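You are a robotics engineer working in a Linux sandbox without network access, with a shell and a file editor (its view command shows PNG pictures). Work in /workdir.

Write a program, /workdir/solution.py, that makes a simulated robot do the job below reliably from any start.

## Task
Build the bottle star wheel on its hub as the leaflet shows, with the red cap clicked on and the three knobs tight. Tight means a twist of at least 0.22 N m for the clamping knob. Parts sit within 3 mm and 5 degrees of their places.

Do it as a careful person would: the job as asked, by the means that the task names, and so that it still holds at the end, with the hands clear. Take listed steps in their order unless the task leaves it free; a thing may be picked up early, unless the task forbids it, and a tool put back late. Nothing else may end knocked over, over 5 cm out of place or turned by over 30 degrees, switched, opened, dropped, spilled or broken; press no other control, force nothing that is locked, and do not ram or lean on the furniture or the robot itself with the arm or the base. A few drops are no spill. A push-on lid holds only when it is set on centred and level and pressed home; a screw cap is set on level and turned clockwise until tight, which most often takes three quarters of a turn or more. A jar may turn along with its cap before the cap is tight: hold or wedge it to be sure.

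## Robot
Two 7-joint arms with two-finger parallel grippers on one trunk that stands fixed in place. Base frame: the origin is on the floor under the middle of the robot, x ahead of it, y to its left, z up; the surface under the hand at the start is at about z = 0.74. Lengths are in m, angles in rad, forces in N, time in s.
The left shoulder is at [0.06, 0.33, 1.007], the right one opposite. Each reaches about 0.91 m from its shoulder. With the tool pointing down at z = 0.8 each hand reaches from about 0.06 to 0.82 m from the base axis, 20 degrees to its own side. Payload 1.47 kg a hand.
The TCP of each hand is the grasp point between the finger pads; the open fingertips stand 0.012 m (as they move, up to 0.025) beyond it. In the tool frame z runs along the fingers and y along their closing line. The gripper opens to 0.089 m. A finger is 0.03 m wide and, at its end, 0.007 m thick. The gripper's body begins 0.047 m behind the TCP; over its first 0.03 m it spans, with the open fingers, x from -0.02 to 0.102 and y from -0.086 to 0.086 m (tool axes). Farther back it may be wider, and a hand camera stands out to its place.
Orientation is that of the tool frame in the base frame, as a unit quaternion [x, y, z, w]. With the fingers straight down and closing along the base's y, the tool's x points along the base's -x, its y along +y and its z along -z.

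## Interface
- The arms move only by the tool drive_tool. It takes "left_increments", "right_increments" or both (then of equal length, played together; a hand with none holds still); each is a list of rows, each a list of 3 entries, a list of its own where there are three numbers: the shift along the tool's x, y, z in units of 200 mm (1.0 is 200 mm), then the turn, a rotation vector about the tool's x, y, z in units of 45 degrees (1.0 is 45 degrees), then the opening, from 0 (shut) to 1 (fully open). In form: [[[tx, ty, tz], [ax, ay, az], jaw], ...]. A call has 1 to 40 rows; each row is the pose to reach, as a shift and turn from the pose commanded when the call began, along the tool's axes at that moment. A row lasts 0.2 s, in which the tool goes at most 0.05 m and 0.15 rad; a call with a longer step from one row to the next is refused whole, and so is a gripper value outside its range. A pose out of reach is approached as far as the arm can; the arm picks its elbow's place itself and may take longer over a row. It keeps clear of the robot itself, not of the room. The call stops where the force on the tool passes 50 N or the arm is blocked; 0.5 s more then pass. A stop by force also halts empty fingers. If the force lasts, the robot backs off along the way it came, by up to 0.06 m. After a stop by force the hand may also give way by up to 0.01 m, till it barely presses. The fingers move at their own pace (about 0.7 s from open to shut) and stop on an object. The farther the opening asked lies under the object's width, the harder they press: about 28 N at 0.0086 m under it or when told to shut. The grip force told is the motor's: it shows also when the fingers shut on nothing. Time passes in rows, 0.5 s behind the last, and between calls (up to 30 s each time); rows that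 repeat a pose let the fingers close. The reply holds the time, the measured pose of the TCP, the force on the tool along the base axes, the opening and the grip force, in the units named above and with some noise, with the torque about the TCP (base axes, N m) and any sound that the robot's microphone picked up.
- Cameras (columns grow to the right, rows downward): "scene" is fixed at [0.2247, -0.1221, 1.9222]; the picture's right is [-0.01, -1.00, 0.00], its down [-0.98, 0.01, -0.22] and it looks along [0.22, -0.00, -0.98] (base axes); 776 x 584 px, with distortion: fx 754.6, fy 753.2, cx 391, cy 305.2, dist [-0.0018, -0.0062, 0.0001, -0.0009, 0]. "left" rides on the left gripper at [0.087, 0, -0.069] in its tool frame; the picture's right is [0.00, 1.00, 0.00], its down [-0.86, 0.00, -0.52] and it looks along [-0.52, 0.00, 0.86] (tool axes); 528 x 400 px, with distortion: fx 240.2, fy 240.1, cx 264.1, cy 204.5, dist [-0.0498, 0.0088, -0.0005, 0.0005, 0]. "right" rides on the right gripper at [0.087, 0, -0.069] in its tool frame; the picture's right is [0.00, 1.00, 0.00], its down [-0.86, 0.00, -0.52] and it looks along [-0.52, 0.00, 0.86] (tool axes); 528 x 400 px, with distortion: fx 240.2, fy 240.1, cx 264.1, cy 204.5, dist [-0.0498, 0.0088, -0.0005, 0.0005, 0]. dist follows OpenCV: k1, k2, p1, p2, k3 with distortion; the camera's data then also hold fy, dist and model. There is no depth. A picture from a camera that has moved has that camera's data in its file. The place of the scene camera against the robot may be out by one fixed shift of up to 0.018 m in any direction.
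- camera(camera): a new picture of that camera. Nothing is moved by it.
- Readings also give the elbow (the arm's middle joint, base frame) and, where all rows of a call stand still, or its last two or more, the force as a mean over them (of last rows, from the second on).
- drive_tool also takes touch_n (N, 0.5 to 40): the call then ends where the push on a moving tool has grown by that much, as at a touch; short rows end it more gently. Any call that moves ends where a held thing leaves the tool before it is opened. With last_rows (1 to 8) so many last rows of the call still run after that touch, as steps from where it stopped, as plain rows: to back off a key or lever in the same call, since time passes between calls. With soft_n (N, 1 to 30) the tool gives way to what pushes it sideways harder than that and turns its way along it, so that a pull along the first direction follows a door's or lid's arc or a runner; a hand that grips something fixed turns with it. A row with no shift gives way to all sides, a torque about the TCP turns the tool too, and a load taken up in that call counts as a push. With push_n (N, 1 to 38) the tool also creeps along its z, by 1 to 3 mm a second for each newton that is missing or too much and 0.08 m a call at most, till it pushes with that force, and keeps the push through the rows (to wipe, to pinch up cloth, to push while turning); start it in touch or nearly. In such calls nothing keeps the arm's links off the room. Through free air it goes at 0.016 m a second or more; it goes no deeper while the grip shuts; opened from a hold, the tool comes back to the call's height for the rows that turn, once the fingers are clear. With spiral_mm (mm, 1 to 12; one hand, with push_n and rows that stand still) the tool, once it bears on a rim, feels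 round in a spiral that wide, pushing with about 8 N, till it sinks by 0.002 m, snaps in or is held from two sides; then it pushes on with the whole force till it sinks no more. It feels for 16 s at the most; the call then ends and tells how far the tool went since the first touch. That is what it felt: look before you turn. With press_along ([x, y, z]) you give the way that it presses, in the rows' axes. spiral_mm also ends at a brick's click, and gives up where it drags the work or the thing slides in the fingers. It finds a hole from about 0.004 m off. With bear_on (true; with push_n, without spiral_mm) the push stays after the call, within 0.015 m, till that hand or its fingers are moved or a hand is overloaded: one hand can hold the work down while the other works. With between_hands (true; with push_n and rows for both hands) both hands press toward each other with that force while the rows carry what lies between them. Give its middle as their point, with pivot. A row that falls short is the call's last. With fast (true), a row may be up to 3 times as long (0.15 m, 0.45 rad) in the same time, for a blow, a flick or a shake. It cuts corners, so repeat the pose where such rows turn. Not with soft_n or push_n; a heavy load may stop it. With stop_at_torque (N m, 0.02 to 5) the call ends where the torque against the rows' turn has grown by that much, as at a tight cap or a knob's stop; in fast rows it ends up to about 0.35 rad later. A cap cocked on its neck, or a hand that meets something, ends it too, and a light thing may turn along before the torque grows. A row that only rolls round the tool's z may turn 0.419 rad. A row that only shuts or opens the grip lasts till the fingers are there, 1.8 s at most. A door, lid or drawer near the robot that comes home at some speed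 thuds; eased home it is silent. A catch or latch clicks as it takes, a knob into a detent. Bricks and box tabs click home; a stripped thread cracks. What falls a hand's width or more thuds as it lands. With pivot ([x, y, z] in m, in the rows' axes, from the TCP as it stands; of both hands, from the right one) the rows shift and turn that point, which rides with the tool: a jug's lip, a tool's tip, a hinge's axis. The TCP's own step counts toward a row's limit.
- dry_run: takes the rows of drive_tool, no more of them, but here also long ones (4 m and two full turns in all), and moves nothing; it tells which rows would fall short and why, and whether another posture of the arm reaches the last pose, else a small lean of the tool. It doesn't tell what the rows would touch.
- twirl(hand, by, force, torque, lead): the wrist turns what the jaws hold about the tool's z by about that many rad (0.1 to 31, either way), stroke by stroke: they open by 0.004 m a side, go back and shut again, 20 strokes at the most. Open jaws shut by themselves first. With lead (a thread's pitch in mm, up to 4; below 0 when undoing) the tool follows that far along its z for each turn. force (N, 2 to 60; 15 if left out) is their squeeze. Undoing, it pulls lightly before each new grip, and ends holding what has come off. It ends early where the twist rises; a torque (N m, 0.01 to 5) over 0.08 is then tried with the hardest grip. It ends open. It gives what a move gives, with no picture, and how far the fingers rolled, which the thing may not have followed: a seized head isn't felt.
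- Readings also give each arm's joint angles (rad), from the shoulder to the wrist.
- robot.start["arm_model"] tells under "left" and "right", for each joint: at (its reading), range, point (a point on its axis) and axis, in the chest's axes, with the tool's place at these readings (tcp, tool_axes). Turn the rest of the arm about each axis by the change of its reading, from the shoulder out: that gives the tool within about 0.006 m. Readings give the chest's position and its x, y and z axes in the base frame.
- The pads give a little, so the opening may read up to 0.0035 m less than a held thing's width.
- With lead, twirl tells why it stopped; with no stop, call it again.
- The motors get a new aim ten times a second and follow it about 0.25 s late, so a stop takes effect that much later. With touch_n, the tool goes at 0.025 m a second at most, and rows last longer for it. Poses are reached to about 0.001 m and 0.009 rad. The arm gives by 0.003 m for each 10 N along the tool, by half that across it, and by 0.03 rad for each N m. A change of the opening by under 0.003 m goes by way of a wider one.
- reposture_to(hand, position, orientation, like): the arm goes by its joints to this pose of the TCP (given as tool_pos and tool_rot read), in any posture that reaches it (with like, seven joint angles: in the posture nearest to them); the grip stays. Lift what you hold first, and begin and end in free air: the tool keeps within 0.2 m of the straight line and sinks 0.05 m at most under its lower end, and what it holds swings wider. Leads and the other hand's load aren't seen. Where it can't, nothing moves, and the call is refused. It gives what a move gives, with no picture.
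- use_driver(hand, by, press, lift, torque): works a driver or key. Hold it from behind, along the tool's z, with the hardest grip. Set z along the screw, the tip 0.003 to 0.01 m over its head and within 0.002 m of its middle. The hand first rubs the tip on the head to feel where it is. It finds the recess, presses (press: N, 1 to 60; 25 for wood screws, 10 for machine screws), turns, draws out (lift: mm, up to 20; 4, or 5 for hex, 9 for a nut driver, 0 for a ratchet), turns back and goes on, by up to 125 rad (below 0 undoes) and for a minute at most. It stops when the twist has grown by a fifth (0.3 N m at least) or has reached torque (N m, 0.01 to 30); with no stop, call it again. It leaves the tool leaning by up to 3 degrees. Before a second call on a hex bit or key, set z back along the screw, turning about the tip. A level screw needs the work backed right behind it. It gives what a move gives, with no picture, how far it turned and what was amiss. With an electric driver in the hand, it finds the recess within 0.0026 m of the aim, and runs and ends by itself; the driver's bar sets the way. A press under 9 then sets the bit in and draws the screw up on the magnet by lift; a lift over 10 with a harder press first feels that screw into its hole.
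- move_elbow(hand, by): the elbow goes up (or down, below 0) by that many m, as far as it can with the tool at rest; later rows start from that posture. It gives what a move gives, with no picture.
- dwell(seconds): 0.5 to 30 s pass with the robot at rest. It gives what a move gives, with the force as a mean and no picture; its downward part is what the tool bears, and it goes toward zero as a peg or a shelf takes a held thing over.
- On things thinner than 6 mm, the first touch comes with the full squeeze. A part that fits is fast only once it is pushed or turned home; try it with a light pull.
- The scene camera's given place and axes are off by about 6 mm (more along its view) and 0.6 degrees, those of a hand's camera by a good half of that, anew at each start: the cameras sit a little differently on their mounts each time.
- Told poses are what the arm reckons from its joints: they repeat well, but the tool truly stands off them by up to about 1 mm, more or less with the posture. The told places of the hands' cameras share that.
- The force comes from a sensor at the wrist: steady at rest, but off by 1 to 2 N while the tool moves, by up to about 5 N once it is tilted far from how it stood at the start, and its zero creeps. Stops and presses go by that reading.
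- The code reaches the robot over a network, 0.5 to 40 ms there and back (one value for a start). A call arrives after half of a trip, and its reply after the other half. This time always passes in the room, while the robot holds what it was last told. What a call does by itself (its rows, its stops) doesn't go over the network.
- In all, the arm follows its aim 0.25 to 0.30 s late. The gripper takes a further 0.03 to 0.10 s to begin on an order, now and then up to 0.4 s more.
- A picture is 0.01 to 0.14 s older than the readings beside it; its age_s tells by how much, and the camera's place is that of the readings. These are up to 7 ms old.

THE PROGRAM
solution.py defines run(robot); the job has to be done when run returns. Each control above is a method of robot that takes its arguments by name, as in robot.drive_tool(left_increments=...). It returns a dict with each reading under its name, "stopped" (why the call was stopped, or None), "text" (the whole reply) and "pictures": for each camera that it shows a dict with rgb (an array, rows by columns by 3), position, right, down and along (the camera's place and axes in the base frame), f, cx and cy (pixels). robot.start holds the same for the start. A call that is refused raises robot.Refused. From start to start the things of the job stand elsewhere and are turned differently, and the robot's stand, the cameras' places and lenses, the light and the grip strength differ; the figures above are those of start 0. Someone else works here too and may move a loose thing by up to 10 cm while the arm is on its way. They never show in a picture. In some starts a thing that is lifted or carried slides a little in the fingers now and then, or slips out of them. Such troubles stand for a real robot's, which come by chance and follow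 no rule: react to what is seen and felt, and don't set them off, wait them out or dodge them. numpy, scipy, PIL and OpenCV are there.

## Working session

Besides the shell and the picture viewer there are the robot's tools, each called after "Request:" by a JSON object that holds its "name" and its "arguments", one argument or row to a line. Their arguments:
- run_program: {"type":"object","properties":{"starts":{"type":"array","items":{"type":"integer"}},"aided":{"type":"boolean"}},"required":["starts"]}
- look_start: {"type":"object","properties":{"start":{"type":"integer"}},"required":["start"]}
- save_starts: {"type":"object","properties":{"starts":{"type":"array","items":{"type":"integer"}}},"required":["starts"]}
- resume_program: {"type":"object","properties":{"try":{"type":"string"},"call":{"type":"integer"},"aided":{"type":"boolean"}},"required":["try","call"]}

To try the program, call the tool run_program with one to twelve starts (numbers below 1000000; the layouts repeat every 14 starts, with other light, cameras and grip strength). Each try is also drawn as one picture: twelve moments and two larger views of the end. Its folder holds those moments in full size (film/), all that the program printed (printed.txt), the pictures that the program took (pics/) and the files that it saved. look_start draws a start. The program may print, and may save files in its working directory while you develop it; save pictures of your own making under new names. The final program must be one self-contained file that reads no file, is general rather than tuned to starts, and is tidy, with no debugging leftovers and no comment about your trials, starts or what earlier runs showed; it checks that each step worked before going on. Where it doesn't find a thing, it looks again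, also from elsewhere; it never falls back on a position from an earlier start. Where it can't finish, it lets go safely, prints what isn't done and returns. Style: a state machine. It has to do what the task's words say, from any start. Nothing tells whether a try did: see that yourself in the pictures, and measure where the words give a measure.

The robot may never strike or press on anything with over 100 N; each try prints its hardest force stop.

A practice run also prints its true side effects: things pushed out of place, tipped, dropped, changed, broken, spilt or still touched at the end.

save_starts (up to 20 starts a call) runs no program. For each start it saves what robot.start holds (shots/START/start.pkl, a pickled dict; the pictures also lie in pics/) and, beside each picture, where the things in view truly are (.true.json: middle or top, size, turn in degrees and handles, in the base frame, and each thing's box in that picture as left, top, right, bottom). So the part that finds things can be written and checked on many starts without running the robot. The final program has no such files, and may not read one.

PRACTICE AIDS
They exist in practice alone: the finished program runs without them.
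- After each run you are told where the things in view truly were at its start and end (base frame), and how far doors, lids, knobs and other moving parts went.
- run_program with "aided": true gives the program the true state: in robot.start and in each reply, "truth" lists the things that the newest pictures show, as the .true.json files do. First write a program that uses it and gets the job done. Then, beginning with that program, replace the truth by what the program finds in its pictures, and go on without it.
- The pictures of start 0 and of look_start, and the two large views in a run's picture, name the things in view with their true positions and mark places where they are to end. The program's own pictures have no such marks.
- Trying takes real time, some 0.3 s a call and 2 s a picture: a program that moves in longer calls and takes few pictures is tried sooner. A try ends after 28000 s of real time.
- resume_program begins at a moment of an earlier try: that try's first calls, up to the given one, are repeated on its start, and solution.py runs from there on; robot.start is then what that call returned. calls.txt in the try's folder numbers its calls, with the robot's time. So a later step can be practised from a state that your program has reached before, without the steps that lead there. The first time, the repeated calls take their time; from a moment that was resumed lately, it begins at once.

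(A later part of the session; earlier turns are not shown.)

```bash
cd /workdir; cat dev/src/40_plan.py
```

```text
# ---------------------------------------------------------------- room for the hand

MARGINS = (1, 2, 3, 5, 8)     # mm that the hand keeps off things when it grips or lets go
TRAVEL_MARGIN = 25            # mm that it keeps off them on its way
TRAVEL_FLOOR = 0.085          # its height over the table on its way, clear of a standing pad
JAW_GAP = 0.005               # between each open finger and the part


@lru_cache(maxsize=None)
def gripper_points(millimetres):
    """Points all over the hand at this opening, close together on the fingers."""
    points = []
    for box in gripper_boxes(millimetres * MM):
        spacing = 4 * MM if box[2] > -0.02 else 8 * MM if box[2] > -0.1 else 16 * MM
        steps = [np.linspace(-1, 1, int(2 * half / spacing) + 2) for half in box[3:]]
        grid = np.stack(np.meshgrid(*steps), -1).reshape(-1, 3)
        points.append(box[:3] + grid[np.abs(grid).max(1) == 1] * box[3:])
    return np.vstack(points)


def hand_points(*openings):
    return np.vstack([gripper_points(round(opening / MM)) for opening in openings])


class Room:
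    """The heights that the hand has to stay above, grown sideways by several margins."""

    def __init__(self, things, wall):
        heights = relief(things) / MM
        heights = np.where(heights > 0, np.minimum(heights + 1.5, 255), 0).astype(np.uint8)
        heights |= cv2.resize(np.uint8(wall) * 255, heights.shape[::-1], interpolation=cv2.INTER_NEAREST)
        self.grown = {margin: cv2.dilate(heights, round_brush(margin)) for margin in (0, *MARGINS)}
        self.grown[TRAVEL_MARGIN] = cv2.dilate(heights, np.ones((2 * TRAVEL_MARGIN,) * 2))

    def lack(self, points, margin):
        """How far the points have to rise to be clear; below zero if they are."""
        return (TABLE_Z + MM * self.grown[margin][cells(points, MM)] - points[..., 2]).max(-1)

    def clearance(self, points):
        """The widest margin that the points keep, 0 if they would touch something."""
        points = points[points[:, 2] < TABLE_Z + 0.26]
        return next((margin for margin in MARGINS[::-1] if self.lack(points, margin) <= 0), 0)

    def height(self, pose, points, floor):
        """The height of the tool at which these points of it travel safely."""
        points = apply(pose, points[::3])
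        return pose[2, 3] + max(self.lack(points, TRAVEL_MARGIN), TABLE_Z + floor - points[:, 2].min()) + 0.02

    def reaches(self, arm, pose, points):
        """Whether the arm reaches the pose, and the height over it at which it travels."""
        rise = max(0, self.height(pose, points, TRAVEL_FLOOR) - pose[2, 3])
        return all(arm.posture(shifted(pose, UP * height)) is not None for height in (rise + 0.01, 0))

    def route(self, arm, start, joints, goal, points, floor, pace=1.0, spare=SPARE):
        """A way up, across and down to the goal that the arm can follow, and its joints there."""
        step, turn = 0.04 * pace, 0.13 * pace
        for detour, spins in product((False, True), (0, 1, -1)):
            stops = [start] + line(start, goal, 0.1 if detour else step, 0.5 if detour else turn, spins)
            stops = [start, *(arm.eased(stop, floor > 0) for stop in stops), goal] if detour else stops
            across = [start] + [pose for pair in zip(stops, stops[1:]) for pose in line(*pair, 1.01 * step, 1.01 * turn)]
            heights = np.array([max(pose[2, 3], self.height(pose, points, floor)) for pose in across])
            apart = np.abs(np.arange(len(across)) - np.arange(len(across))[:, None])
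            heights = (heights - 0.018 * np.maximum(apart - 1, 0)).max(1)
            across = [shifted(pose, UP * (height - pose[2, 3])) for pose, height in zip(across, heights)]
            path = (line(start, across[0], 0.025, turn) + across[:1]) * bool(heights[0] > start[2, 3] + 0.005)
            path += across[1:] + line(across[-1], goal, 0.025, turn) * bool(heights[-1] > goal[2, 3])
            trail = arm.follow(joints, path, spare)
            if trail:
                return path, trail[-1]
        return None, None


# ---------------------------------------------------------------- grips

class Pinch:
    """Two opposite places where a shape can be squeezed, in mm and degrees.

    The fingers close across width along one of the azimuths (any, if None), on a patch
    of this breadth round the centre between two heights.  In a grip for fitting the
    part, the tool is along its axis with the fingertips at the height tip.
    """

    def __init__(self, width, heights, tip=None, azimuths=None, centre=(0, 0), breadth=0):
        self.width, self.tip, self.azimuths = width * MM, tip, azimuths
        self.centre = np.r_[centre, 0] * MM
        self.patch = np.array(list(product(np.linspace(-breadth / 2, breadth / 2, 3), np.arange(*heights, 1.0)))) * MM

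    def frames(self, pose):
        """Frames on the part whose y is a closing line, for the part at this pose."""
        level = np.degrees(np.arctan2(pose[2, 1], pose[2, 0])) + 90 if abs(pose[2, 2]) < 0.99 else -np.degrees(heading(pose))
        return [upright(self.centre, (azimuth - 90) * DEG) for azimuth in self.azimuths or level + np.arange(0, 360, 15)]


PINCHES = {SPACER: [Pinch(20, (1, 30), 18)],
           PAD: [Pinch(7.5, (55, 70), 57.5, (0, 180), (6.05, 0), 24), Pinch(25.4, (3, 70), 57.5, (90, 270), (6.05, 0), 7),
                 Pinch(20.3, (3, 54), None, (0, 180), (-0.35, 0), 15), Pinch(15.8, (3, 54), None, (90, 270), (-7.55, 0), 5)],
           DISC: [Pinch(39.5, (7, 20), 11)],
           CAP: [Pinch(29.6, (1, 16), 5)],
           WASHER: [Pinch(21.6, (0, 3), -2.5), Pinch(21.6, (0, 3), 3)],
           KNOB: [Pinch(30, (28, 41), 31, range(30, 360, 60)), Pinch(33, (28, 41)), Pinch(15.6, (1, 27))]}
RIGHTINGS = [(0,), (90, -90), (180,)]     # leans at which a part may be set down, the best first


class Plan:
    """A move of a thing by an arm; hold is the tool's pose on the thing, seat is where it is fitted."""

    def __init__(self, arm, thing, hold, width, goal, seat=None, droop=0.0, way=()):
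        self.arm, self.thing, self.hold, self.width = arm, thing, hold, width
        self.goal, self.seat, self.droop, self.way = goal, seat, droop, list(way)
        self.lookout = []     # the tool's way from beside the thing to just over it

    @property
    def opening(self):
        return self.width + 2 * JAW_GAP

    def points(self):
        """The hand and its load, along the tool's axes."""
        return np.vstack([hand_points(self.width), apply(inverse(self.hold), self.thing.shape.skin)])


def way_out(tool):
    """The direction nearest to straight up in which open fingers keep their gap from a part."""
    return unit(UP - tool[2, 1] * tool[:3, 1])


def slides_off(shape, pose, hold, width):
    """Whether the fingers squeeze nothing but the pinch, and open ones pass the part on their way out."""
    shut, parted = (apply(hold, hand_points(opening)[::2]) for opening in (width + 2 * MM, width + 2 * JAW_GAP))
    rising = parted + np.arange(0, 2 * shape.reach, 5 * MM)[:, None, None] * (way_out(pose @ hold) @ pose[:3, :3])
    near = [points[np.linalg.norm(points - shape.middle, axis=-1) < shape.reach + 2 * MM] for points in (shut, rising)]
    return shape.distance(near[0]).min(initial=1) > -0.6 * MM and shape.distance(near[1]).min(initial=1) > 1.2 * MM


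def fitting_grips(thing):
    for pinch in PINCHES[thing.shape]:
        if pinch.tip is not None:
            for base in pinch.frames(thing.pose):
                yield base @ frame(UP * (pinch.tip * MM + fingertip(pinch.width))) @ about("y", np.pi), pinch


def turning_grips(thing, room, leans):
    """Grips from which the thing can be set down at one of these leans: score, hold, width, axes."""
    shape, offsets = thing.shape, np.array(list(product(np.arange(-40, 41, 2), np.arange(-70, 71, 2)))) * MM
    for pinch in PINCHES[shape]:
        gaps = pinch.width / 2 + np.array([MM, JAW_GAP + MM, JAW_GAP + 0.007])
        tips = np.array(list(product(np.linspace(-0.016, 0.016, 5), [*gaps, *-gaps], (0, -0.006, -0.013, -0.025))))
        for slant, rest in product(np.arange(-180, 180, 15), leans):
            tool = about("y", np.pi + slant * DEG)
            if not -47 < wrapped(slant + rest, 360) < 62:
                continue
            patch = pinch.patch @ tool[np.ix_((0, 2), (0, 2))] - offsets[:, None]
            covered = (np.abs(patch[..., 0]) < 0.014) & (patch[..., 1] < -0.5 * MM) & (patch[..., 1] > -0.03)
            usable = covered.sum(1) >= min(21, len(pinch.patch) - 3)
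            patch, covered, places = patch[usable], covered[usable], np.insert(offsets[usable], 1, 0, 1)
            middle = (patch * covered[..., None]).sum(1) / covered.sum(1)[:, None]
            scores = np.minimum(covered.sum(1) / 3, 16) - 150 * np.linalg.norm(middle + (0, 0.01), axis=1)
            for base in pinch.frames(thing.pose):
                source, axes = thing.pose @ base @ tool, (about("y", rest * DEG) @ inverse(base))[:3, :3]
                tilts = np.array([np.degrees(np.arctan2(source[2, 0], -source[2, 2])), wrapped(slant + rest, 360)])
                if abs(source[2, 1]) > 0.5 or not -47 < tilts[0] < 62:
                    continue
                fingers, landed = tips + places[:, None], shape.resting(axes, np.zeros(2), 0) @ base @ tool
                free = (room.lack(apply(source, fingers), 3) < -1.5 * MM) & (apply(landed, fingers)[..., 2].min(1) > 2 * MM)
                free[free] = shape.distance(apply(base @ tool, fingers[free])).min(1, initial=1) > 0.3 * MM
                if free.any():
                    best = np.where(free, scores, -np.inf).argmax()
                    hold = base @ tool @ frame(places[best] - UP * fingertip(pinch.width))
                    yield scores[best] - 0.002 * np.sum((tilts - 5) ** 2), hold, pinch.width, axes


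# ---------------------------------------------------------------- handling a star plate

# A plate is held by the tip of one arm, where it would swivel if it were carried level.
# So it is tipped up as it is lifted, laid on the far stud, and levelled on that.
PLATE_WIDTH = 0.028
HINGE = frame((0.103, 0, 0.006))
STUD_TOP = 0.112
STUD_CIRCLE = 0.042


def drooped(angle):
    return HINGE @ about("y", -angle) @ inverse(HINGE)


def tipping(room, pose, hold, droop):
    """The tool's way from the grip until the plate hangs clear, even if it swivels."""
    path, rise = [], 0.0
    for angle in np.arange(3, 67, 3) * DEG:
        skin = apply(pose @ drooped(angle), PLATE.skin)
        rise = max(rise, room.lack(skin, 0) + 2 * MM, apply(pose, PLATE.skin)[:, 2].min() - skin[:, 2].min())
        path.append(shifted(pose @ drooped(min(angle, droop)) @ hold, UP * rise))
    return path


def levelling(level, hold, droop, swivel, prop=STUD_CIRCLE):
    """The tool's way while the plate, hanging at droop + swivel, is levelled on a prop so far past its middle."""
    path = []
    for share in np.linspace(1, 0, int((droop + swivel) / (3 * DEG)) + 2):
        angle = share * (droop + swivel)
        length = HINGE[0, 3] + prop + 0.025 * np.sin(angle) + np.interp(angle, (60 * DEG, 85 * DEG), (0, 0.018))
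        hinge = (-prop, 0, 0) + apply(about("y", -angle), (min(length, HINGE[0, 3] + PLATE.radius + 2 * MM), 0, HINGE[2, 3]))
        path.append(level @ frame(hinge - HINGE[:3, 3]) @ drooped(share * droop) @ hold)
    return path


def hanging_points(hold, droop):
    plates = [apply(inverse(hold) @ drooped(angle * DEG - droop), PLATE.skin) for angle in (droop / DEG, 45, 66, 85)]
    return np.vstack([hand_points(PLATE_WIDTH), *plates])


# ---------------------------------------------------------------- choosing the next move

class Seat:
    """Where a part belongs; it meets its guide entry mm higher, and is let go drop mm higher."""

    def __init__(self, shape, pose, entry, drop):
        self.shape, self.pose, self.entry, self.drop = shape, pose, entry * MM, drop * MM

    def turns(self):
        return np.arange(self.shape.fold or 24) * 2 * np.pi / (self.shape.fold or 24)

    def bears(self, thing, higher=2 * MM):
        """Whether the thing stands upright over this seat, at most so much higher than it belongs."""
        shift = thing.pose[:3, 3] - self.pose[:3, 3]
        return (thing.shape is self.shape and np.linalg.norm(shift[:2]) < 2.5 * MM
                and -3 * MM < shift[2] < higher and lean(thing.pose) < 4 * DEG)


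class Planner:
    """Plans on what is known of the table; after setbacks chance has a say, so that other ways get tried."""

    def __init__(self, arms, things, wall, top, setbacks):
        self.arms, self.things, self.wall, self.top, self.setbacks = arms, things, wall, top, setbacks
        self.hub = next(thing for thing in things if thing.shape is HUB)
        self.random = np.random.default_rng(setbacks)
        self.rooms = {}

    def chance(self):
        return self.random.normal(0, 0.5 * np.clip(self.setbacks - 1, 0, 4))

    def room(self, without=None):
        if without not in self.rooms:
            self.rooms[without] = Room([thing for thing in self.things if thing is not without], self.wall)
        return self.rooms[without]

    def covered(self, thing):
        others = [other for other in self.things if other.loose and other is not thing
                  and np.linalg.norm(other.middle - thing.middle) < other.shape.reach + thing.shape.reach]
        top = thing.middle + 0.85 * (thing.skin - thing.middle)
        return bool(others) and (TABLE_Z + relief(others)[cells(top, MM)] - top[:, 2]).max() > 8 * MM

    def next_move(self, seats):
        """The fitting of a part if one can be fitted, else a move that makes way for that."""
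        shape, arm = seats[0].shape, self.arms[0]
        away = {thing: np.linalg.norm((thing.middle - self.hub.middle)[:2]) for thing in self.things if thing.loose}
        loose = sorted(away, key=lambda thing: away[thing] + 0.2 * self.chance())
        parts = [thing for thing in loose if thing.shape is shape]
        small = [thing for thing in loose if thing.shape is not PLATE]

        def crowding(things):
            return (other for other in small if other not in things and other.moves < 2 and any(
                other.shape.distance(apply(inverse(other.pose), thing.skin)).min() < 0.06 for thing in things))

        if shape is PLATE:
            under = [thing for thing in small if away[thing] < 0.135 + 0.025 * (lean(thing.pose) > 30 * DEG)
                     + 0.06 * all(other.posture(tool_down(thing.middle + 0.2 * UP, np.pi / 2 * other.side)) is None for other in self.arms)]
            plans = chain(map(self.setting_down, chain(under, crowding(under))),
                          (self.laying(thing, seats[0]) for thing in parts), map(self.setting_down, crowding(parts)))
        else:
            parts.sort(key=lambda thing: arm.posture(tool_down(thing.middle, np.pi / 2 * arm.side)) is None)
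            plans = chain((self.fitting(thing, seats) for thing in parts), map(self.setting_down, chain(parts, crowding(parts))))
        for plan in filter(None, plans):
            return plan
        raise Trouble(f"there is no way to fit a {shape.name}")

    def lookout(self, arm, grip, opening):
        """A way from beside a grip to just over it, so that the camera sees the part from two places."""
        room, points = self.room(), hand_points(opening + 0.03)
        over, ways = shifted(grip @ frame((0, 0, -0.025)), UP * 0.02), []
        for aside in ((0, 0.07), (0, -0.07), (0, 0.04), (0, -0.04), (0.05, 0), (-0.05, 0)):
            steps = [over] + line(over, over @ frame((*aside, 0)), 0.012, 1)
            rises = np.maximum.accumulate([max(0, room.lack(apply(step, points), 8) + 0.012) for step in steps])
            beside, above, near = (shifted(steps[k], UP * rises[j]) for k, j in ((-1, -1), (0, -1), (0, 0)))
            cost = beside[2, 3] + 0.2 * np.linalg.norm(beside[:3, 3] - arm.shoulder) - 1.5 * np.linalg.norm(aside)
            ways.append((cost, [beside] + line(beside, above, 0.025, 0.1) + line(above, near, 0.02, 0.1)))
        for _, way in sorted(ways, key=lambda entry: entry[0]):
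            if room.reaches(arm, way[0], points) and arm.follow(arm.posture(way[0]), way + line(way[-1], grip, 0.02, 0.1)):
                return way
        return []

    def workable(self, plan):
        """Whether the arm can look at the part first, and can rise with it at both ends of the move."""
        room, grip = self.room(plan.thing), plan.thing.pose @ plan.hold
        if plan.way or all(room.reaches(plan.arm, pose, plan.points()) for pose in (grip, plan.goal @ plan.hold)):
            plan.lookout = self.lookout(plan.arm, grip, plan.opening)
        return bool(plan.lookout)

    def fitting(self, thing, seats):
        if lean(thing.pose) > 30 * DEG or self.covered(thing):
            return None
        room, options = self.room(thing), []
        seats = [seat for seat in seats if seat.bears(thing, seat.entry)] or seats
        for hold, pinch in fitting_grips(thing):
            points = hand_points(pinch.width, pinch.width + 2 * JAW_GAP)
            source = room.clearance(apply(thing.pose @ hold, points))
            if source < 2 or not slides_off(thing.shape, thing.pose, hold, pinch.width):
                continue
            for number, seat in enumerate(seats):
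                for turn in seat.turns()[::1 if thing.shape.fold else 2]:
                    goal = seat.pose @ upright(UP * seat.drop, turn)
                    target = room.clearance(apply(goal @ hold, points))
                    swing = abs(wrapped(heading(goal @ hold) - heading(thing.pose @ hold)))
                    score = min(source, 5) + min(target, 5) + (source + target) / 8 - 0.4 * swing
                    score -= 2 * PINCHES[thing.shape].index(pinch) + 0.5 * number + self.chance()
                    if target >= 1:
                        options.append((score, hold, pinch.width, goal, seat))
        options.sort(key=lambda option: -option[0])
        for arm in self.arms:
            reaches = lru_cache(None)(lambda key: arm.posture(np.frombuffer(key).reshape(4, 4)) is not None)
            for _, hold, width, goal, seat in options:
                plan = Plan(arm, thing, hold, width, goal, seat)
                if all(reaches(np.round(pose @ hold, 4).tobytes()) for pose in (thing.pose, goal)) and self.workable(plan):
                    return plan
        return None

    def free_spots(self, thing):
        """Clear places on the table within reach of the arm that is nearest the hub, the handiest first."""
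        grid = centres(Finder.CELL)
        free = self.top & (self.room(thing).grown[2][cells(grid, MM)] == 0)
        space = cv2.distanceTransform(np.uint8(free), cv2.DIST_L2, 5)[::6, ::6].ravel() * Finder.CELL
        spots = grid[::6, ::6].reshape(-1, 2)
        away = np.linalg.norm(spots - self.hub.middle[:2], axis=1)
        shoulder = min((arm.shoulder for arm in self.arms), key=lambda point: np.linalg.norm(point - self.hub.middle))
        good = ((space > thing.shape.radius + 0.016) & (away > 0.15 + thing.shape.reach) & (spots[:, 0] < self.hub.middle[0] + 0.15)
                & (np.linalg.norm(spots - shoulder[:2], axis=1) < 0.65))
        cost = away + 0.5 * np.linalg.norm(spots - thing.middle[:2], axis=1) - 8 * np.minimum(space, 0.05)
        return spots[good][np.argsort(cost[good])]

    def landing(self, arm, thing, hold, width, axes):
        """A pose on a free spot at which the arm can set the thing down and grip it anew, or None."""
        room, holds = self.room(thing), [(hold, width)]
        landed = Thing(thing.shape, thing.shape.resting(axes, AREA.mean(0), TABLE_Z))
        if axes[2, 2] < 0.9:
            grips = sorted(turning_grips(landed, Room([], self.wall & False), RIGHTINGS[int(axes[2, 2] < -0.9)]),
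                           key=lambda grip: -grip[0])
            holds += islice(((grip[1], grip[2]) for grip in grips if slides_off(thing.shape, landed.pose, *grip[1:3])), 1)
            if len(holds) == 1:
                return None
        points = np.vstack([apply(grip, hand_points(size, size + 2 * JAW_GAP)) for grip, size in holds] + [thing.shape.skin])
        facing = heading(thing.pose @ hold) - heading(landed.pose @ hold)
        for spot in self.free_spots(thing)[:360:3]:
            for turn in (0, 30, -30, 60, -60, 90, -90, 120, -120, 150, -150, 180):
                goal = thing.shape.resting(about("z", facing + turn * DEG)[:3, :3] @ axes, spot, TABLE_Z)
                if room.lack(apply(shifted(goal, UP * 1.5 * MM), points), 8) <= 0 and all(
                        room.reaches(arm, goal @ grip, apply(inverse(grip), points)) for grip, _ in holds):
                    return goal
        return None

    def setting_down(self, thing):
        """A move to a free spot that leaves the thing upright, or at least no worse than it is."""
        if self.covered(thing) or thing.moves > 5:
            return None
        room = self.room(thing)
        for leans in RIGHTINGS[:1 + round(lean(thing.pose) / (90 * DEG))]:
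            grips = sorted(turning_grips(thing, room, leans), key=lambda grip: 3 * self.chance() - grip[0])
            within = lru_cache(None)(lambda k: [arm for arm in self.arms if arm.posture(thing.pose @ grips[k][1]) is not None])
            usable = ((arm, *grip[1:]) for least in (3, 2) for k, grip in enumerate(grips)
                      if within(k) and self.graspable(thing, *grip[1:], least) for arm in within(k))
            for arm, hold, width, axes in islice(usable, 60):
                plan = Plan(arm, thing, hold, width, thing.pose)
                if self.workable(plan):
                    plan.goal = self.landing(arm, thing, hold, width, axes)
                    if plan.goal is not None:
                        return plan
        return None

    def graspable(self, thing, hold, width, axes, margin):
        """Whether the fingers get round the thing with this margin, and off it once it has these axes."""
        grip = thing.pose @ hold
        points = apply(grip, hand_points(width, width + 2 * JAW_GAP))
        return (all(self.room(thing).lack(points + way_out(grip) * rise, margin) <= 0 for rise in (0, 0.012, 0.024, 0.036))
                and slides_off(thing.shape, thing.pose, hold, width) and slides_off(thing.shape, frame(axes=axes), hold, width))

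    def laying(self, thing, seat):
        """The fitting of a plate, tipped as far as an arm can manage."""
        room, points = self.room(thing), hand_points(PLATE_WIDTH, PLATE_WIDTH + 2 * JAW_GAP)
        for droop, flip, arm in product(np.radians((55, 45, 30, 15, 0)), (0, np.pi), self.arms):
            options = []
            for tip, side, deep in product(np.radians(range(0, 360, 60)), np.radians((60, 180, 300)), (-0.001, 0.002, 0.007)):
                hold = frame((0.111, 0, fingertip(PLATE_WIDTH) - deep)) @ about("y", np.pi) @ about("z", flip)
                source, goal = thing.pose @ about("z", tip), seat.pose @ about("z", side)
                drop = max(seat.drop, room.lack(apply(goal @ hold, points), 2))
                clear = room.clearance(apply(source @ hold, points))
                if (clear >= 2 or deep < 0 and room.lack(apply(source @ hold, points), 2) < 2 * MM) and drop < 0.01:
                    cost = abs(wrapped(heading(goal) - heading(source))) - 0.3 * clear
                    cost += 300 * abs(deep - (0.002 if droop > 40 * DEG else 0.007)) + self.chance()
                    options.append((cost, source, shifted(goal, UP * drop), hold))
            for _, source, goal, hold in sorted(options, key=lambda option: option[0]):
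                way = self.plate_way(arm, room, source, goal, hold, droop)
                if way:
                    thing.pose, plan = source, Plan(arm, thing, hold, PLATE_WIDTH, goal, seat, droop, way)
                    if self.workable(plan):
                        return plan
        return None

    def plate_way(self, arm, room, source, goal, hold, droop):
        """The tool's whole way with a plate, if the arm can keep to it."""
        level = shifted(goal, UP * (self.hub.pose[2, 3] + STUD_TOP - goal[2, 3]))
        up, down = tipping(room, source, hold, droop), levelling(level, hold, droop, 60 * DEG - droop)
        joints = arm.posture(source @ hold)
        if joints is None or any(arm.posture(pose) is None for pose in (goal @ hold, up[-1], down[0])):
            return None
        if room.clearance(np.vstack([apply(shifted(pose, UP * 3 * MM), hand_points(PLATE_WIDTH)) for pose in up[::3] + down[::3]])) < 1:
            return None
        trail, down = arm.follow(joints, up), down + line(down[-1], goal @ hold, 0.02, 0.1)
        across, joints = room.route(arm, up[-1], trail[-1], down[0], hanging_points(hold, droop), 0) if trail else (None, None)
        return up + across + down if across and arm.follow(joints, down) else None


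def leaflet(hub):
    """The seats of each step of the leaflet, for a hub at this pose."""
    def on_studs(shape, height, drop):
        return [Seat(shape, hub @ frame(np.r_[stud, height] * MM), STUD_TOP / MM - height, drop) for stud in STUDS]

    def on_post(shape, height, entry, drop):
        return [Seat(shape, hub @ frame(UP * height * MM), entry - height, drop)]

    slots = [Seat(PAD, hub @ about("z", angle * DEG) @ frame((0.0699, 0, 0.035)), 54, 0.5) for angle in range(30, 360, 60)]
    return [on_post(PLATE, 35, 112, 1), on_studs(SPACER, 47, 0.5), on_post(PLATE, 77, 112, 1), slots,
            on_post(DISC, 89, 112, 0.5), on_post(CAP, 110, 120, 0), on_studs(WASHER, 95, 4.5), on_studs(KNOB, 97.6, 0)]
```

```bash
cd /workdir; cat dev/src/45_bench.py
```

```text
# ---------------------------------------------------------------- knowing the table and getting about

LARGE = [PLATE, PLATE, DISC, HUB, RAIL, TRAY, RISER, RISER]
SMALL = [CAP] + [PAD] * 6 + [SPACER, WASHER, KNOB] * 3
PARTS = [PLATE, PLATE, DISC] + SMALL
ELBOW_DRIFT = 0.8     # rad that the upper arm may roll before the arm takes up a new posture


def looking_at(point, distance, yaw, tilt):
    """The tool's pose at which its camera has the point in the middle of the picture."""
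    pose = tool_down((0, 0, 0), yaw * DEG, tilt * DEG)
    return shifted(pose, point - apply(pose @ CAMERA, (0, 0, distance)))


class Bench:
    """What is known of the things on the table, and the moves that go round them or look at them."""

    def __init__(self, robot):
        self.rig = Rig(robot)
        self.arms = self.rig.arms[::-1]       # the arm at work comes first
        self.things, self.fitted, self.unsure = [], [], []
        self.wall = np.zeros(centres(Finder.CELL).shape[:2], bool)
        self.top = ~self.wall
        self.ready = False

    @property
    def hub(self):
        return next((thing for thing in self.things if thing.shape is HUB), None)

    def others(self, *left_out):
        return [thing for thing in self.things if thing not in left_out]

    def missing(self, shapes):
        shapes = list(shapes)
        for thing in self.things:
            if thing.shape in shapes:
                shapes.remove(thing.shape)
        return shapes

    def room(self, load=None):
        return Room(self.others(load), self.wall)

    def planner(self, setbacks):
        return Planner(self.arms, self.things, self.wall, self.top, setbacks)

    def seats(self):
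        """The free seats of the first step of the leaflet that is not complete."""
        for seats in leaflet(self.hub.pose):
            free = [seat for seat in seats if not any(seat.bears(thing) for thing in self.fitted)]
            if free:
                return free
        return []

    def count_as_fitted(self, thing, seat):
        turn = heading(thing.pose) - heading(seat.pose)
        thing.pose = seat.pose @ about("z", turn - wrapped(turn, 2 * np.pi / len(seat.turns())))
        thing.loose = False
        self.fitted.append(thing)

    def finder(self, views, *guesses):
        """A finder that also tries whether a part has fallen into its seat."""
        return Finder(views, self.things, [*guesses, *(Thing(seat.shape, seat.pose) for seat in self.seats())])

    # -- moving

    def use(self, arm):
        self.arms.sort(key=lambda other: other is not arm)
        self.park(self.arms[1])

    def park(self, arm):
        rest = tool_down((0.26, 0.82 * arm.side, 1.08), 150 * DEG * arm.side)
        if np.linalg.norm(twist_to(arm.pose, rest)[:3]) > 0.02:
            self.travel(arm, rest)

    def travel(self, arm, goal, points=None, load=None, floor=TRAVEL_FLOOR, then=(), pace=1.0):
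        """Goes to the goal over everything, in a posture from which the arm can then go on."""
        room = self.room(load)
        points = hand_points(arm.opening, arm.jaw * FULL_OPEN) if points is None else points

        def route(start, joints, spare=0, twist=np.pi):
            path, joints = room.route(arm, start, joints, goal, points, floor, pace, spare)
            return path if path and abs(joints[2]) < twist and arm.follow(joints, then, spare) is not None else None

        if abs(arm.joints[2]) > ELBOW_DRIFT / 2 and abs(arm.joints[1]) > 0.3:
            self.rig.call("move_elbow", hand=arm.hand, by=0.3)
        path = route(arm.aim, arm.joints, 0, np.pi if load else ELBOW_DRIFT)
        if path is None and floor > 0:
            free = arm.eased(arm.aim)
            free[2, 3] = room.height(free, points, 0.2)
            arm.drive(room.route(arm, arm.aim, arm.joints, free, points, floor, pace, 0)[0] or [shifted(arm.aim, UP * 0.025)])
            self.reposture(arm, goal, route)
            path = route(arm.aim, arm.joints)
        stopped = arm.drive(path + [goal]) if path else "there is no way there"
        if stopped:
            DEV.note("NOT ARRIVED", stopped, goal, arm.pose, arm.joints)  #dev
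            raise Trouble(f"the {arm.hand} arm did not arrive: {stopped}")

    def reposture(self, arm, goal, route):
        """Takes up a posture in free air from which there is a route to the goal."""
        home = tool_down((0.36, 0.3 * arm.side, 0), 120 * DEG * arm.side)
        for stage in (arm.eased(goal, False), arm.eased(goal), arm.eased(arm.aim), home):
            stage[2, 3] = 1.06
            joints = arm.posture(stage)
            if joints is not None and route(stage, joints, SPARE / 3):
                DEV.note("reposture", arm.hand, arm.joints, joints)  #dev
                with suppress(Trouble):
                    self.rig.call("reposture_to", hand=arm.hand, position=(stage[:3, 3] - arm.offset).tolist(),
                                  orientation=Rotation.from_matrix(stage[:3, :3]).as_quat().tolist(), like=joints.tolist())
                    arm.aim = arm.pose
                    return

    # -- looking

    def sweep(self, turn):
        """Pictures from above the whole table, each half with its own hand."""
        views = []
        for arm in self.rig.arms:
            self.use(arm)
            arm.jaw = 1.0
            across = 0.02 + 0.135 * (np.arange(7) + turn % 2 / 2)
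            for x, y in [(0.56, y) for y in across[::-1]] + [(0.34, y) for y in across]:
                poses = (looking_at(np.array([x, y * arm.side, 1.03]), 0, (yaw + 40 * (turn % 3)) * arm.side, 25)
                         for yaw in (90, 140, 190))
                for pose in islice((pose for pose in poses if arm.posture(pose) is not None), 1):
                    with suppress(Trouble):
                        self.travel(arm, pose, floor=0.14)
                        views.append(arm.look())
        return views

    def views_round(self, point, styles=((0.19, 10),) * 3, arms=None):
        """Close pictures of a point from several sides, one for each distance and tilt in styles."""
        room, points = self.room(), hand_points(FULL_OPEN)

        def station(arm, yaw, distance, tilt):
            for turn, farther in product((0, 12, -12, 25, -25), (0, 0.04, 0.08)):
                pose = looking_at(point, distance + farther, yaw * arm.side, tilt + turn)
                if (tilt + turn < 50 and pose[2, 3] > TABLE_Z + 0.08 and room.lack(apply(pose, points), TRAVEL_MARGIN) < -0.02
                        and arm.posture(pose) is not None):
                    return pose
            return None

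        sides = {arm: [yaw for yaw in range(-20, 290, 30) if station(arm, yaw, *styles[0]) is not None] for arm in arms or self.arms}
        arm = max(sides, key=lambda arm: min(len(sides[arm]), 7))
        self.use(arm)
        arm.jaw = 1.0
        yaws = np.percentile(sides[arm], np.linspace(10, 90, len(styles))) if sides[arm] else []
        poses = [pose for pose in (station(arm, yaw, *style) for yaw, style in zip(yaws, styles)) if pose is not None]
        if poses and abs(arm.posture(poses[-1])[6] - arm.joints[6]) < abs(arm.posture(poses[0])[6] - arm.joints[6]):
            poses.reverse()
        views = []
        for pose in poses:
            with suppress(Trouble):
                self.travel(arm, pose)
                views.append(arm.look())
        return views

    def find_large(self, finder, shapes):
        for shape in self.missing(shapes):
            pose, score = finder.large(shape)
            DEV.note("large", shape.name, pose, score)  #dev
            if score > (0.38 if shape is RISER else 0.3):
                self.things.append(Thing(shape, pose, shape not in FIXTURES, score))
                finder.explain(self.things[-1])

    def find_small(self, finder, where=True):
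        found = finder.gather(self.missing(SMALL), where & (cv2.dilate(np.uint8(self.top), round_brush(4)) > 0))
        DEV.things("small", found)  #dev
        self.things += found
        self.unsure += finder.unsure

    def survey(self, turn):
        """Finds all that is not on the hub anew; the first time, it also sets up the cameras and arms."""
        views = self.sweep(turn)
        if not self.ready:
            self.things = []
            finder = Finder(views, [])
            self.find_large(finder, LARGE)
            if self.hub is None or self.missing([PLATE]):
                raise Trouble("the hub and a star plate are not in sight")
            self.top, self.wall = finder.ground(self.hub.middle)
            self.set_up_arms(views)
        guesses = [thing for thing in self.things if thing.loose]
        self.things, self.unsure = [self.hub, *self.fitted], []
        finder = self.finder(views, *guesses)
        self.find_large(finder, LARGE)
        self.top, self.wall = finder.ground(self.hub.middle)
        self.find_small(finder)

    def set_up_arms(self, views):
        """Finds how each camera sits, and corrects the arms so that both have the hub at one place."""
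        hub, seen = self.hub, {}
        for arm in self.arms[:]:
            self.set_up_camera(arm, views)
            close = self.views_round(hub.middle, [(0.2, 10)] * 3, [arm])
            poses = [fit(HUB, hub.pose @ about("z", turn), close, self.others(hub), doubt(5, 0.3, 3), (10, 5, 3, 2))
                     for turn in np.arange(4) * np.pi / 2]
            seen[arm], score = max(poses, key=lambda entry: entry[1])
            DEV.note("hub seen", arm.hand, len(close), seen[arm], np.array([entry[1] for entry in poses]))  #dev
            if score < 0.3:
                raise Trouble(f"the {arm.hand} camera does not make out the hub")
        first, second = seen.values()
        middle = nudged(first, twist_to(first, second) / 2)
        hub.pose = upright((*middle[:2, 3], TABLE_Z), heading(middle))
        for arm, pose in seen.items():
            shift = hub.pose[:3, 3] - pose[:3, 3]
            arm.offset, arm.aim = arm.offset + shift, shifted(arm.aim, shift)
            for view in (view for view in views if view.hand == arm.hand):
                view.tool = shifted(view.tool, shift)
        self.ready = True

    def set_up_camera(self, arm, views):
        plate = min((thing for thing in self.things if thing.shape is PLATE),
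                    key=lambda thing: np.linalg.norm(thing.middle - arm.shoulder - (0.3, 0, 0)))
        close = self.views_round(plate.middle, [(0.2, 0), (0.19, 42), (0.26, -10), (0.17, 15), (0.2, 42), (0.2, 0)], [arm])
        fitted, score = fit(PLATE, plate.pose, close, reaches=(14, 9, 5))
        wide = best_views([view for view in views if view.hand == arm.hand], plate.middle, [], 3)
        unmoved = np.linalg.norm(twist_to(plate.pose, fitted)[:3]) < 0.008
        plate.pose, score = calibrate(PLATE, fitted, close + wide * bool(unmoved))
        DEV.note("calibrated", arm.hand, len(close), score, twist_to(CAMERA, self.rig.mounts[arm.hand]) * 1e3)  #dev
        if score < 0.45:
            self.rig.mounts[arm.hand] = CAMERA
            raise Trouble(f"the {arm.hand} camera could not be set up")

    def inspect(self, point, *guesses, large=(PLATE, PLATE, DISC)):
        """Looks closely round a point: checks the loose things there and finds missing ones."""
        point = np.r_[point[:2], np.clip(point[2], TABLE_Z + 0.015, TABLE_Z + 0.1)]
        views = self.views_round(point, [(0.23 if self.missing(large) else 0.19, 10)] * 3)
        for thing in [thing for thing in self.things if thing.loose]:
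            showing = best_views(views, thing.middle, self.others(thing), 3)
            if len(showing) > 1 and np.linalg.norm((thing.middle - point)[:2]) < 0.1 + thing.shape.radius:
                pose, score = refine(thing.shape, thing.pose, showing, self.others(thing))
                DEV.note("recheck", thing.shape.name, pose, twist_to(thing.pose, pose)[:3] * 1e3, thing.merit, score)  #dev
                if score > SURE:
                    thing.pose, thing.merit = pose, score
                elif score < 0.6 * thing.merit:
                    self.things.remove(thing)
        if views:
            finder = self.finder(views, *guesses)
            self.find_large(finder, large)
            self.find_small(finder, np.linalg.norm(finder.grid - point[:2], axis=2) < 0.14)

    def find_again(self, thing):
        """Forgets a loose thing, and looks for it round where it was."""
        self.things.remove(thing)
        known = self.things[:]
        self.inspect(thing.middle, thing)
        for found in self.others(*known):
            found.moves = thing.moves

    def correction(self, views, load):
        """The small move from where the wheel is known to be to where these views have it."""
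        top = [thing for thing in self.fitted if thing.shape in (PLATE, DISC)][-1:] or [self.hub]
        pose, score = fit(top[0].shape, top[0].pose, views, self.others(top[0], load) + [load], doubt(1, 0.4, 0.7), (5, 3, 2))
        change = twist_to(top[0].pose, pose)
        DEV.note("  wheel", change * 1e3, score)  #dev
        return pose @ inverse(top[0].pose) if score > 0.45 and np.linalg.norm(change[:3]) < 0.003 else np.eye(4)
```

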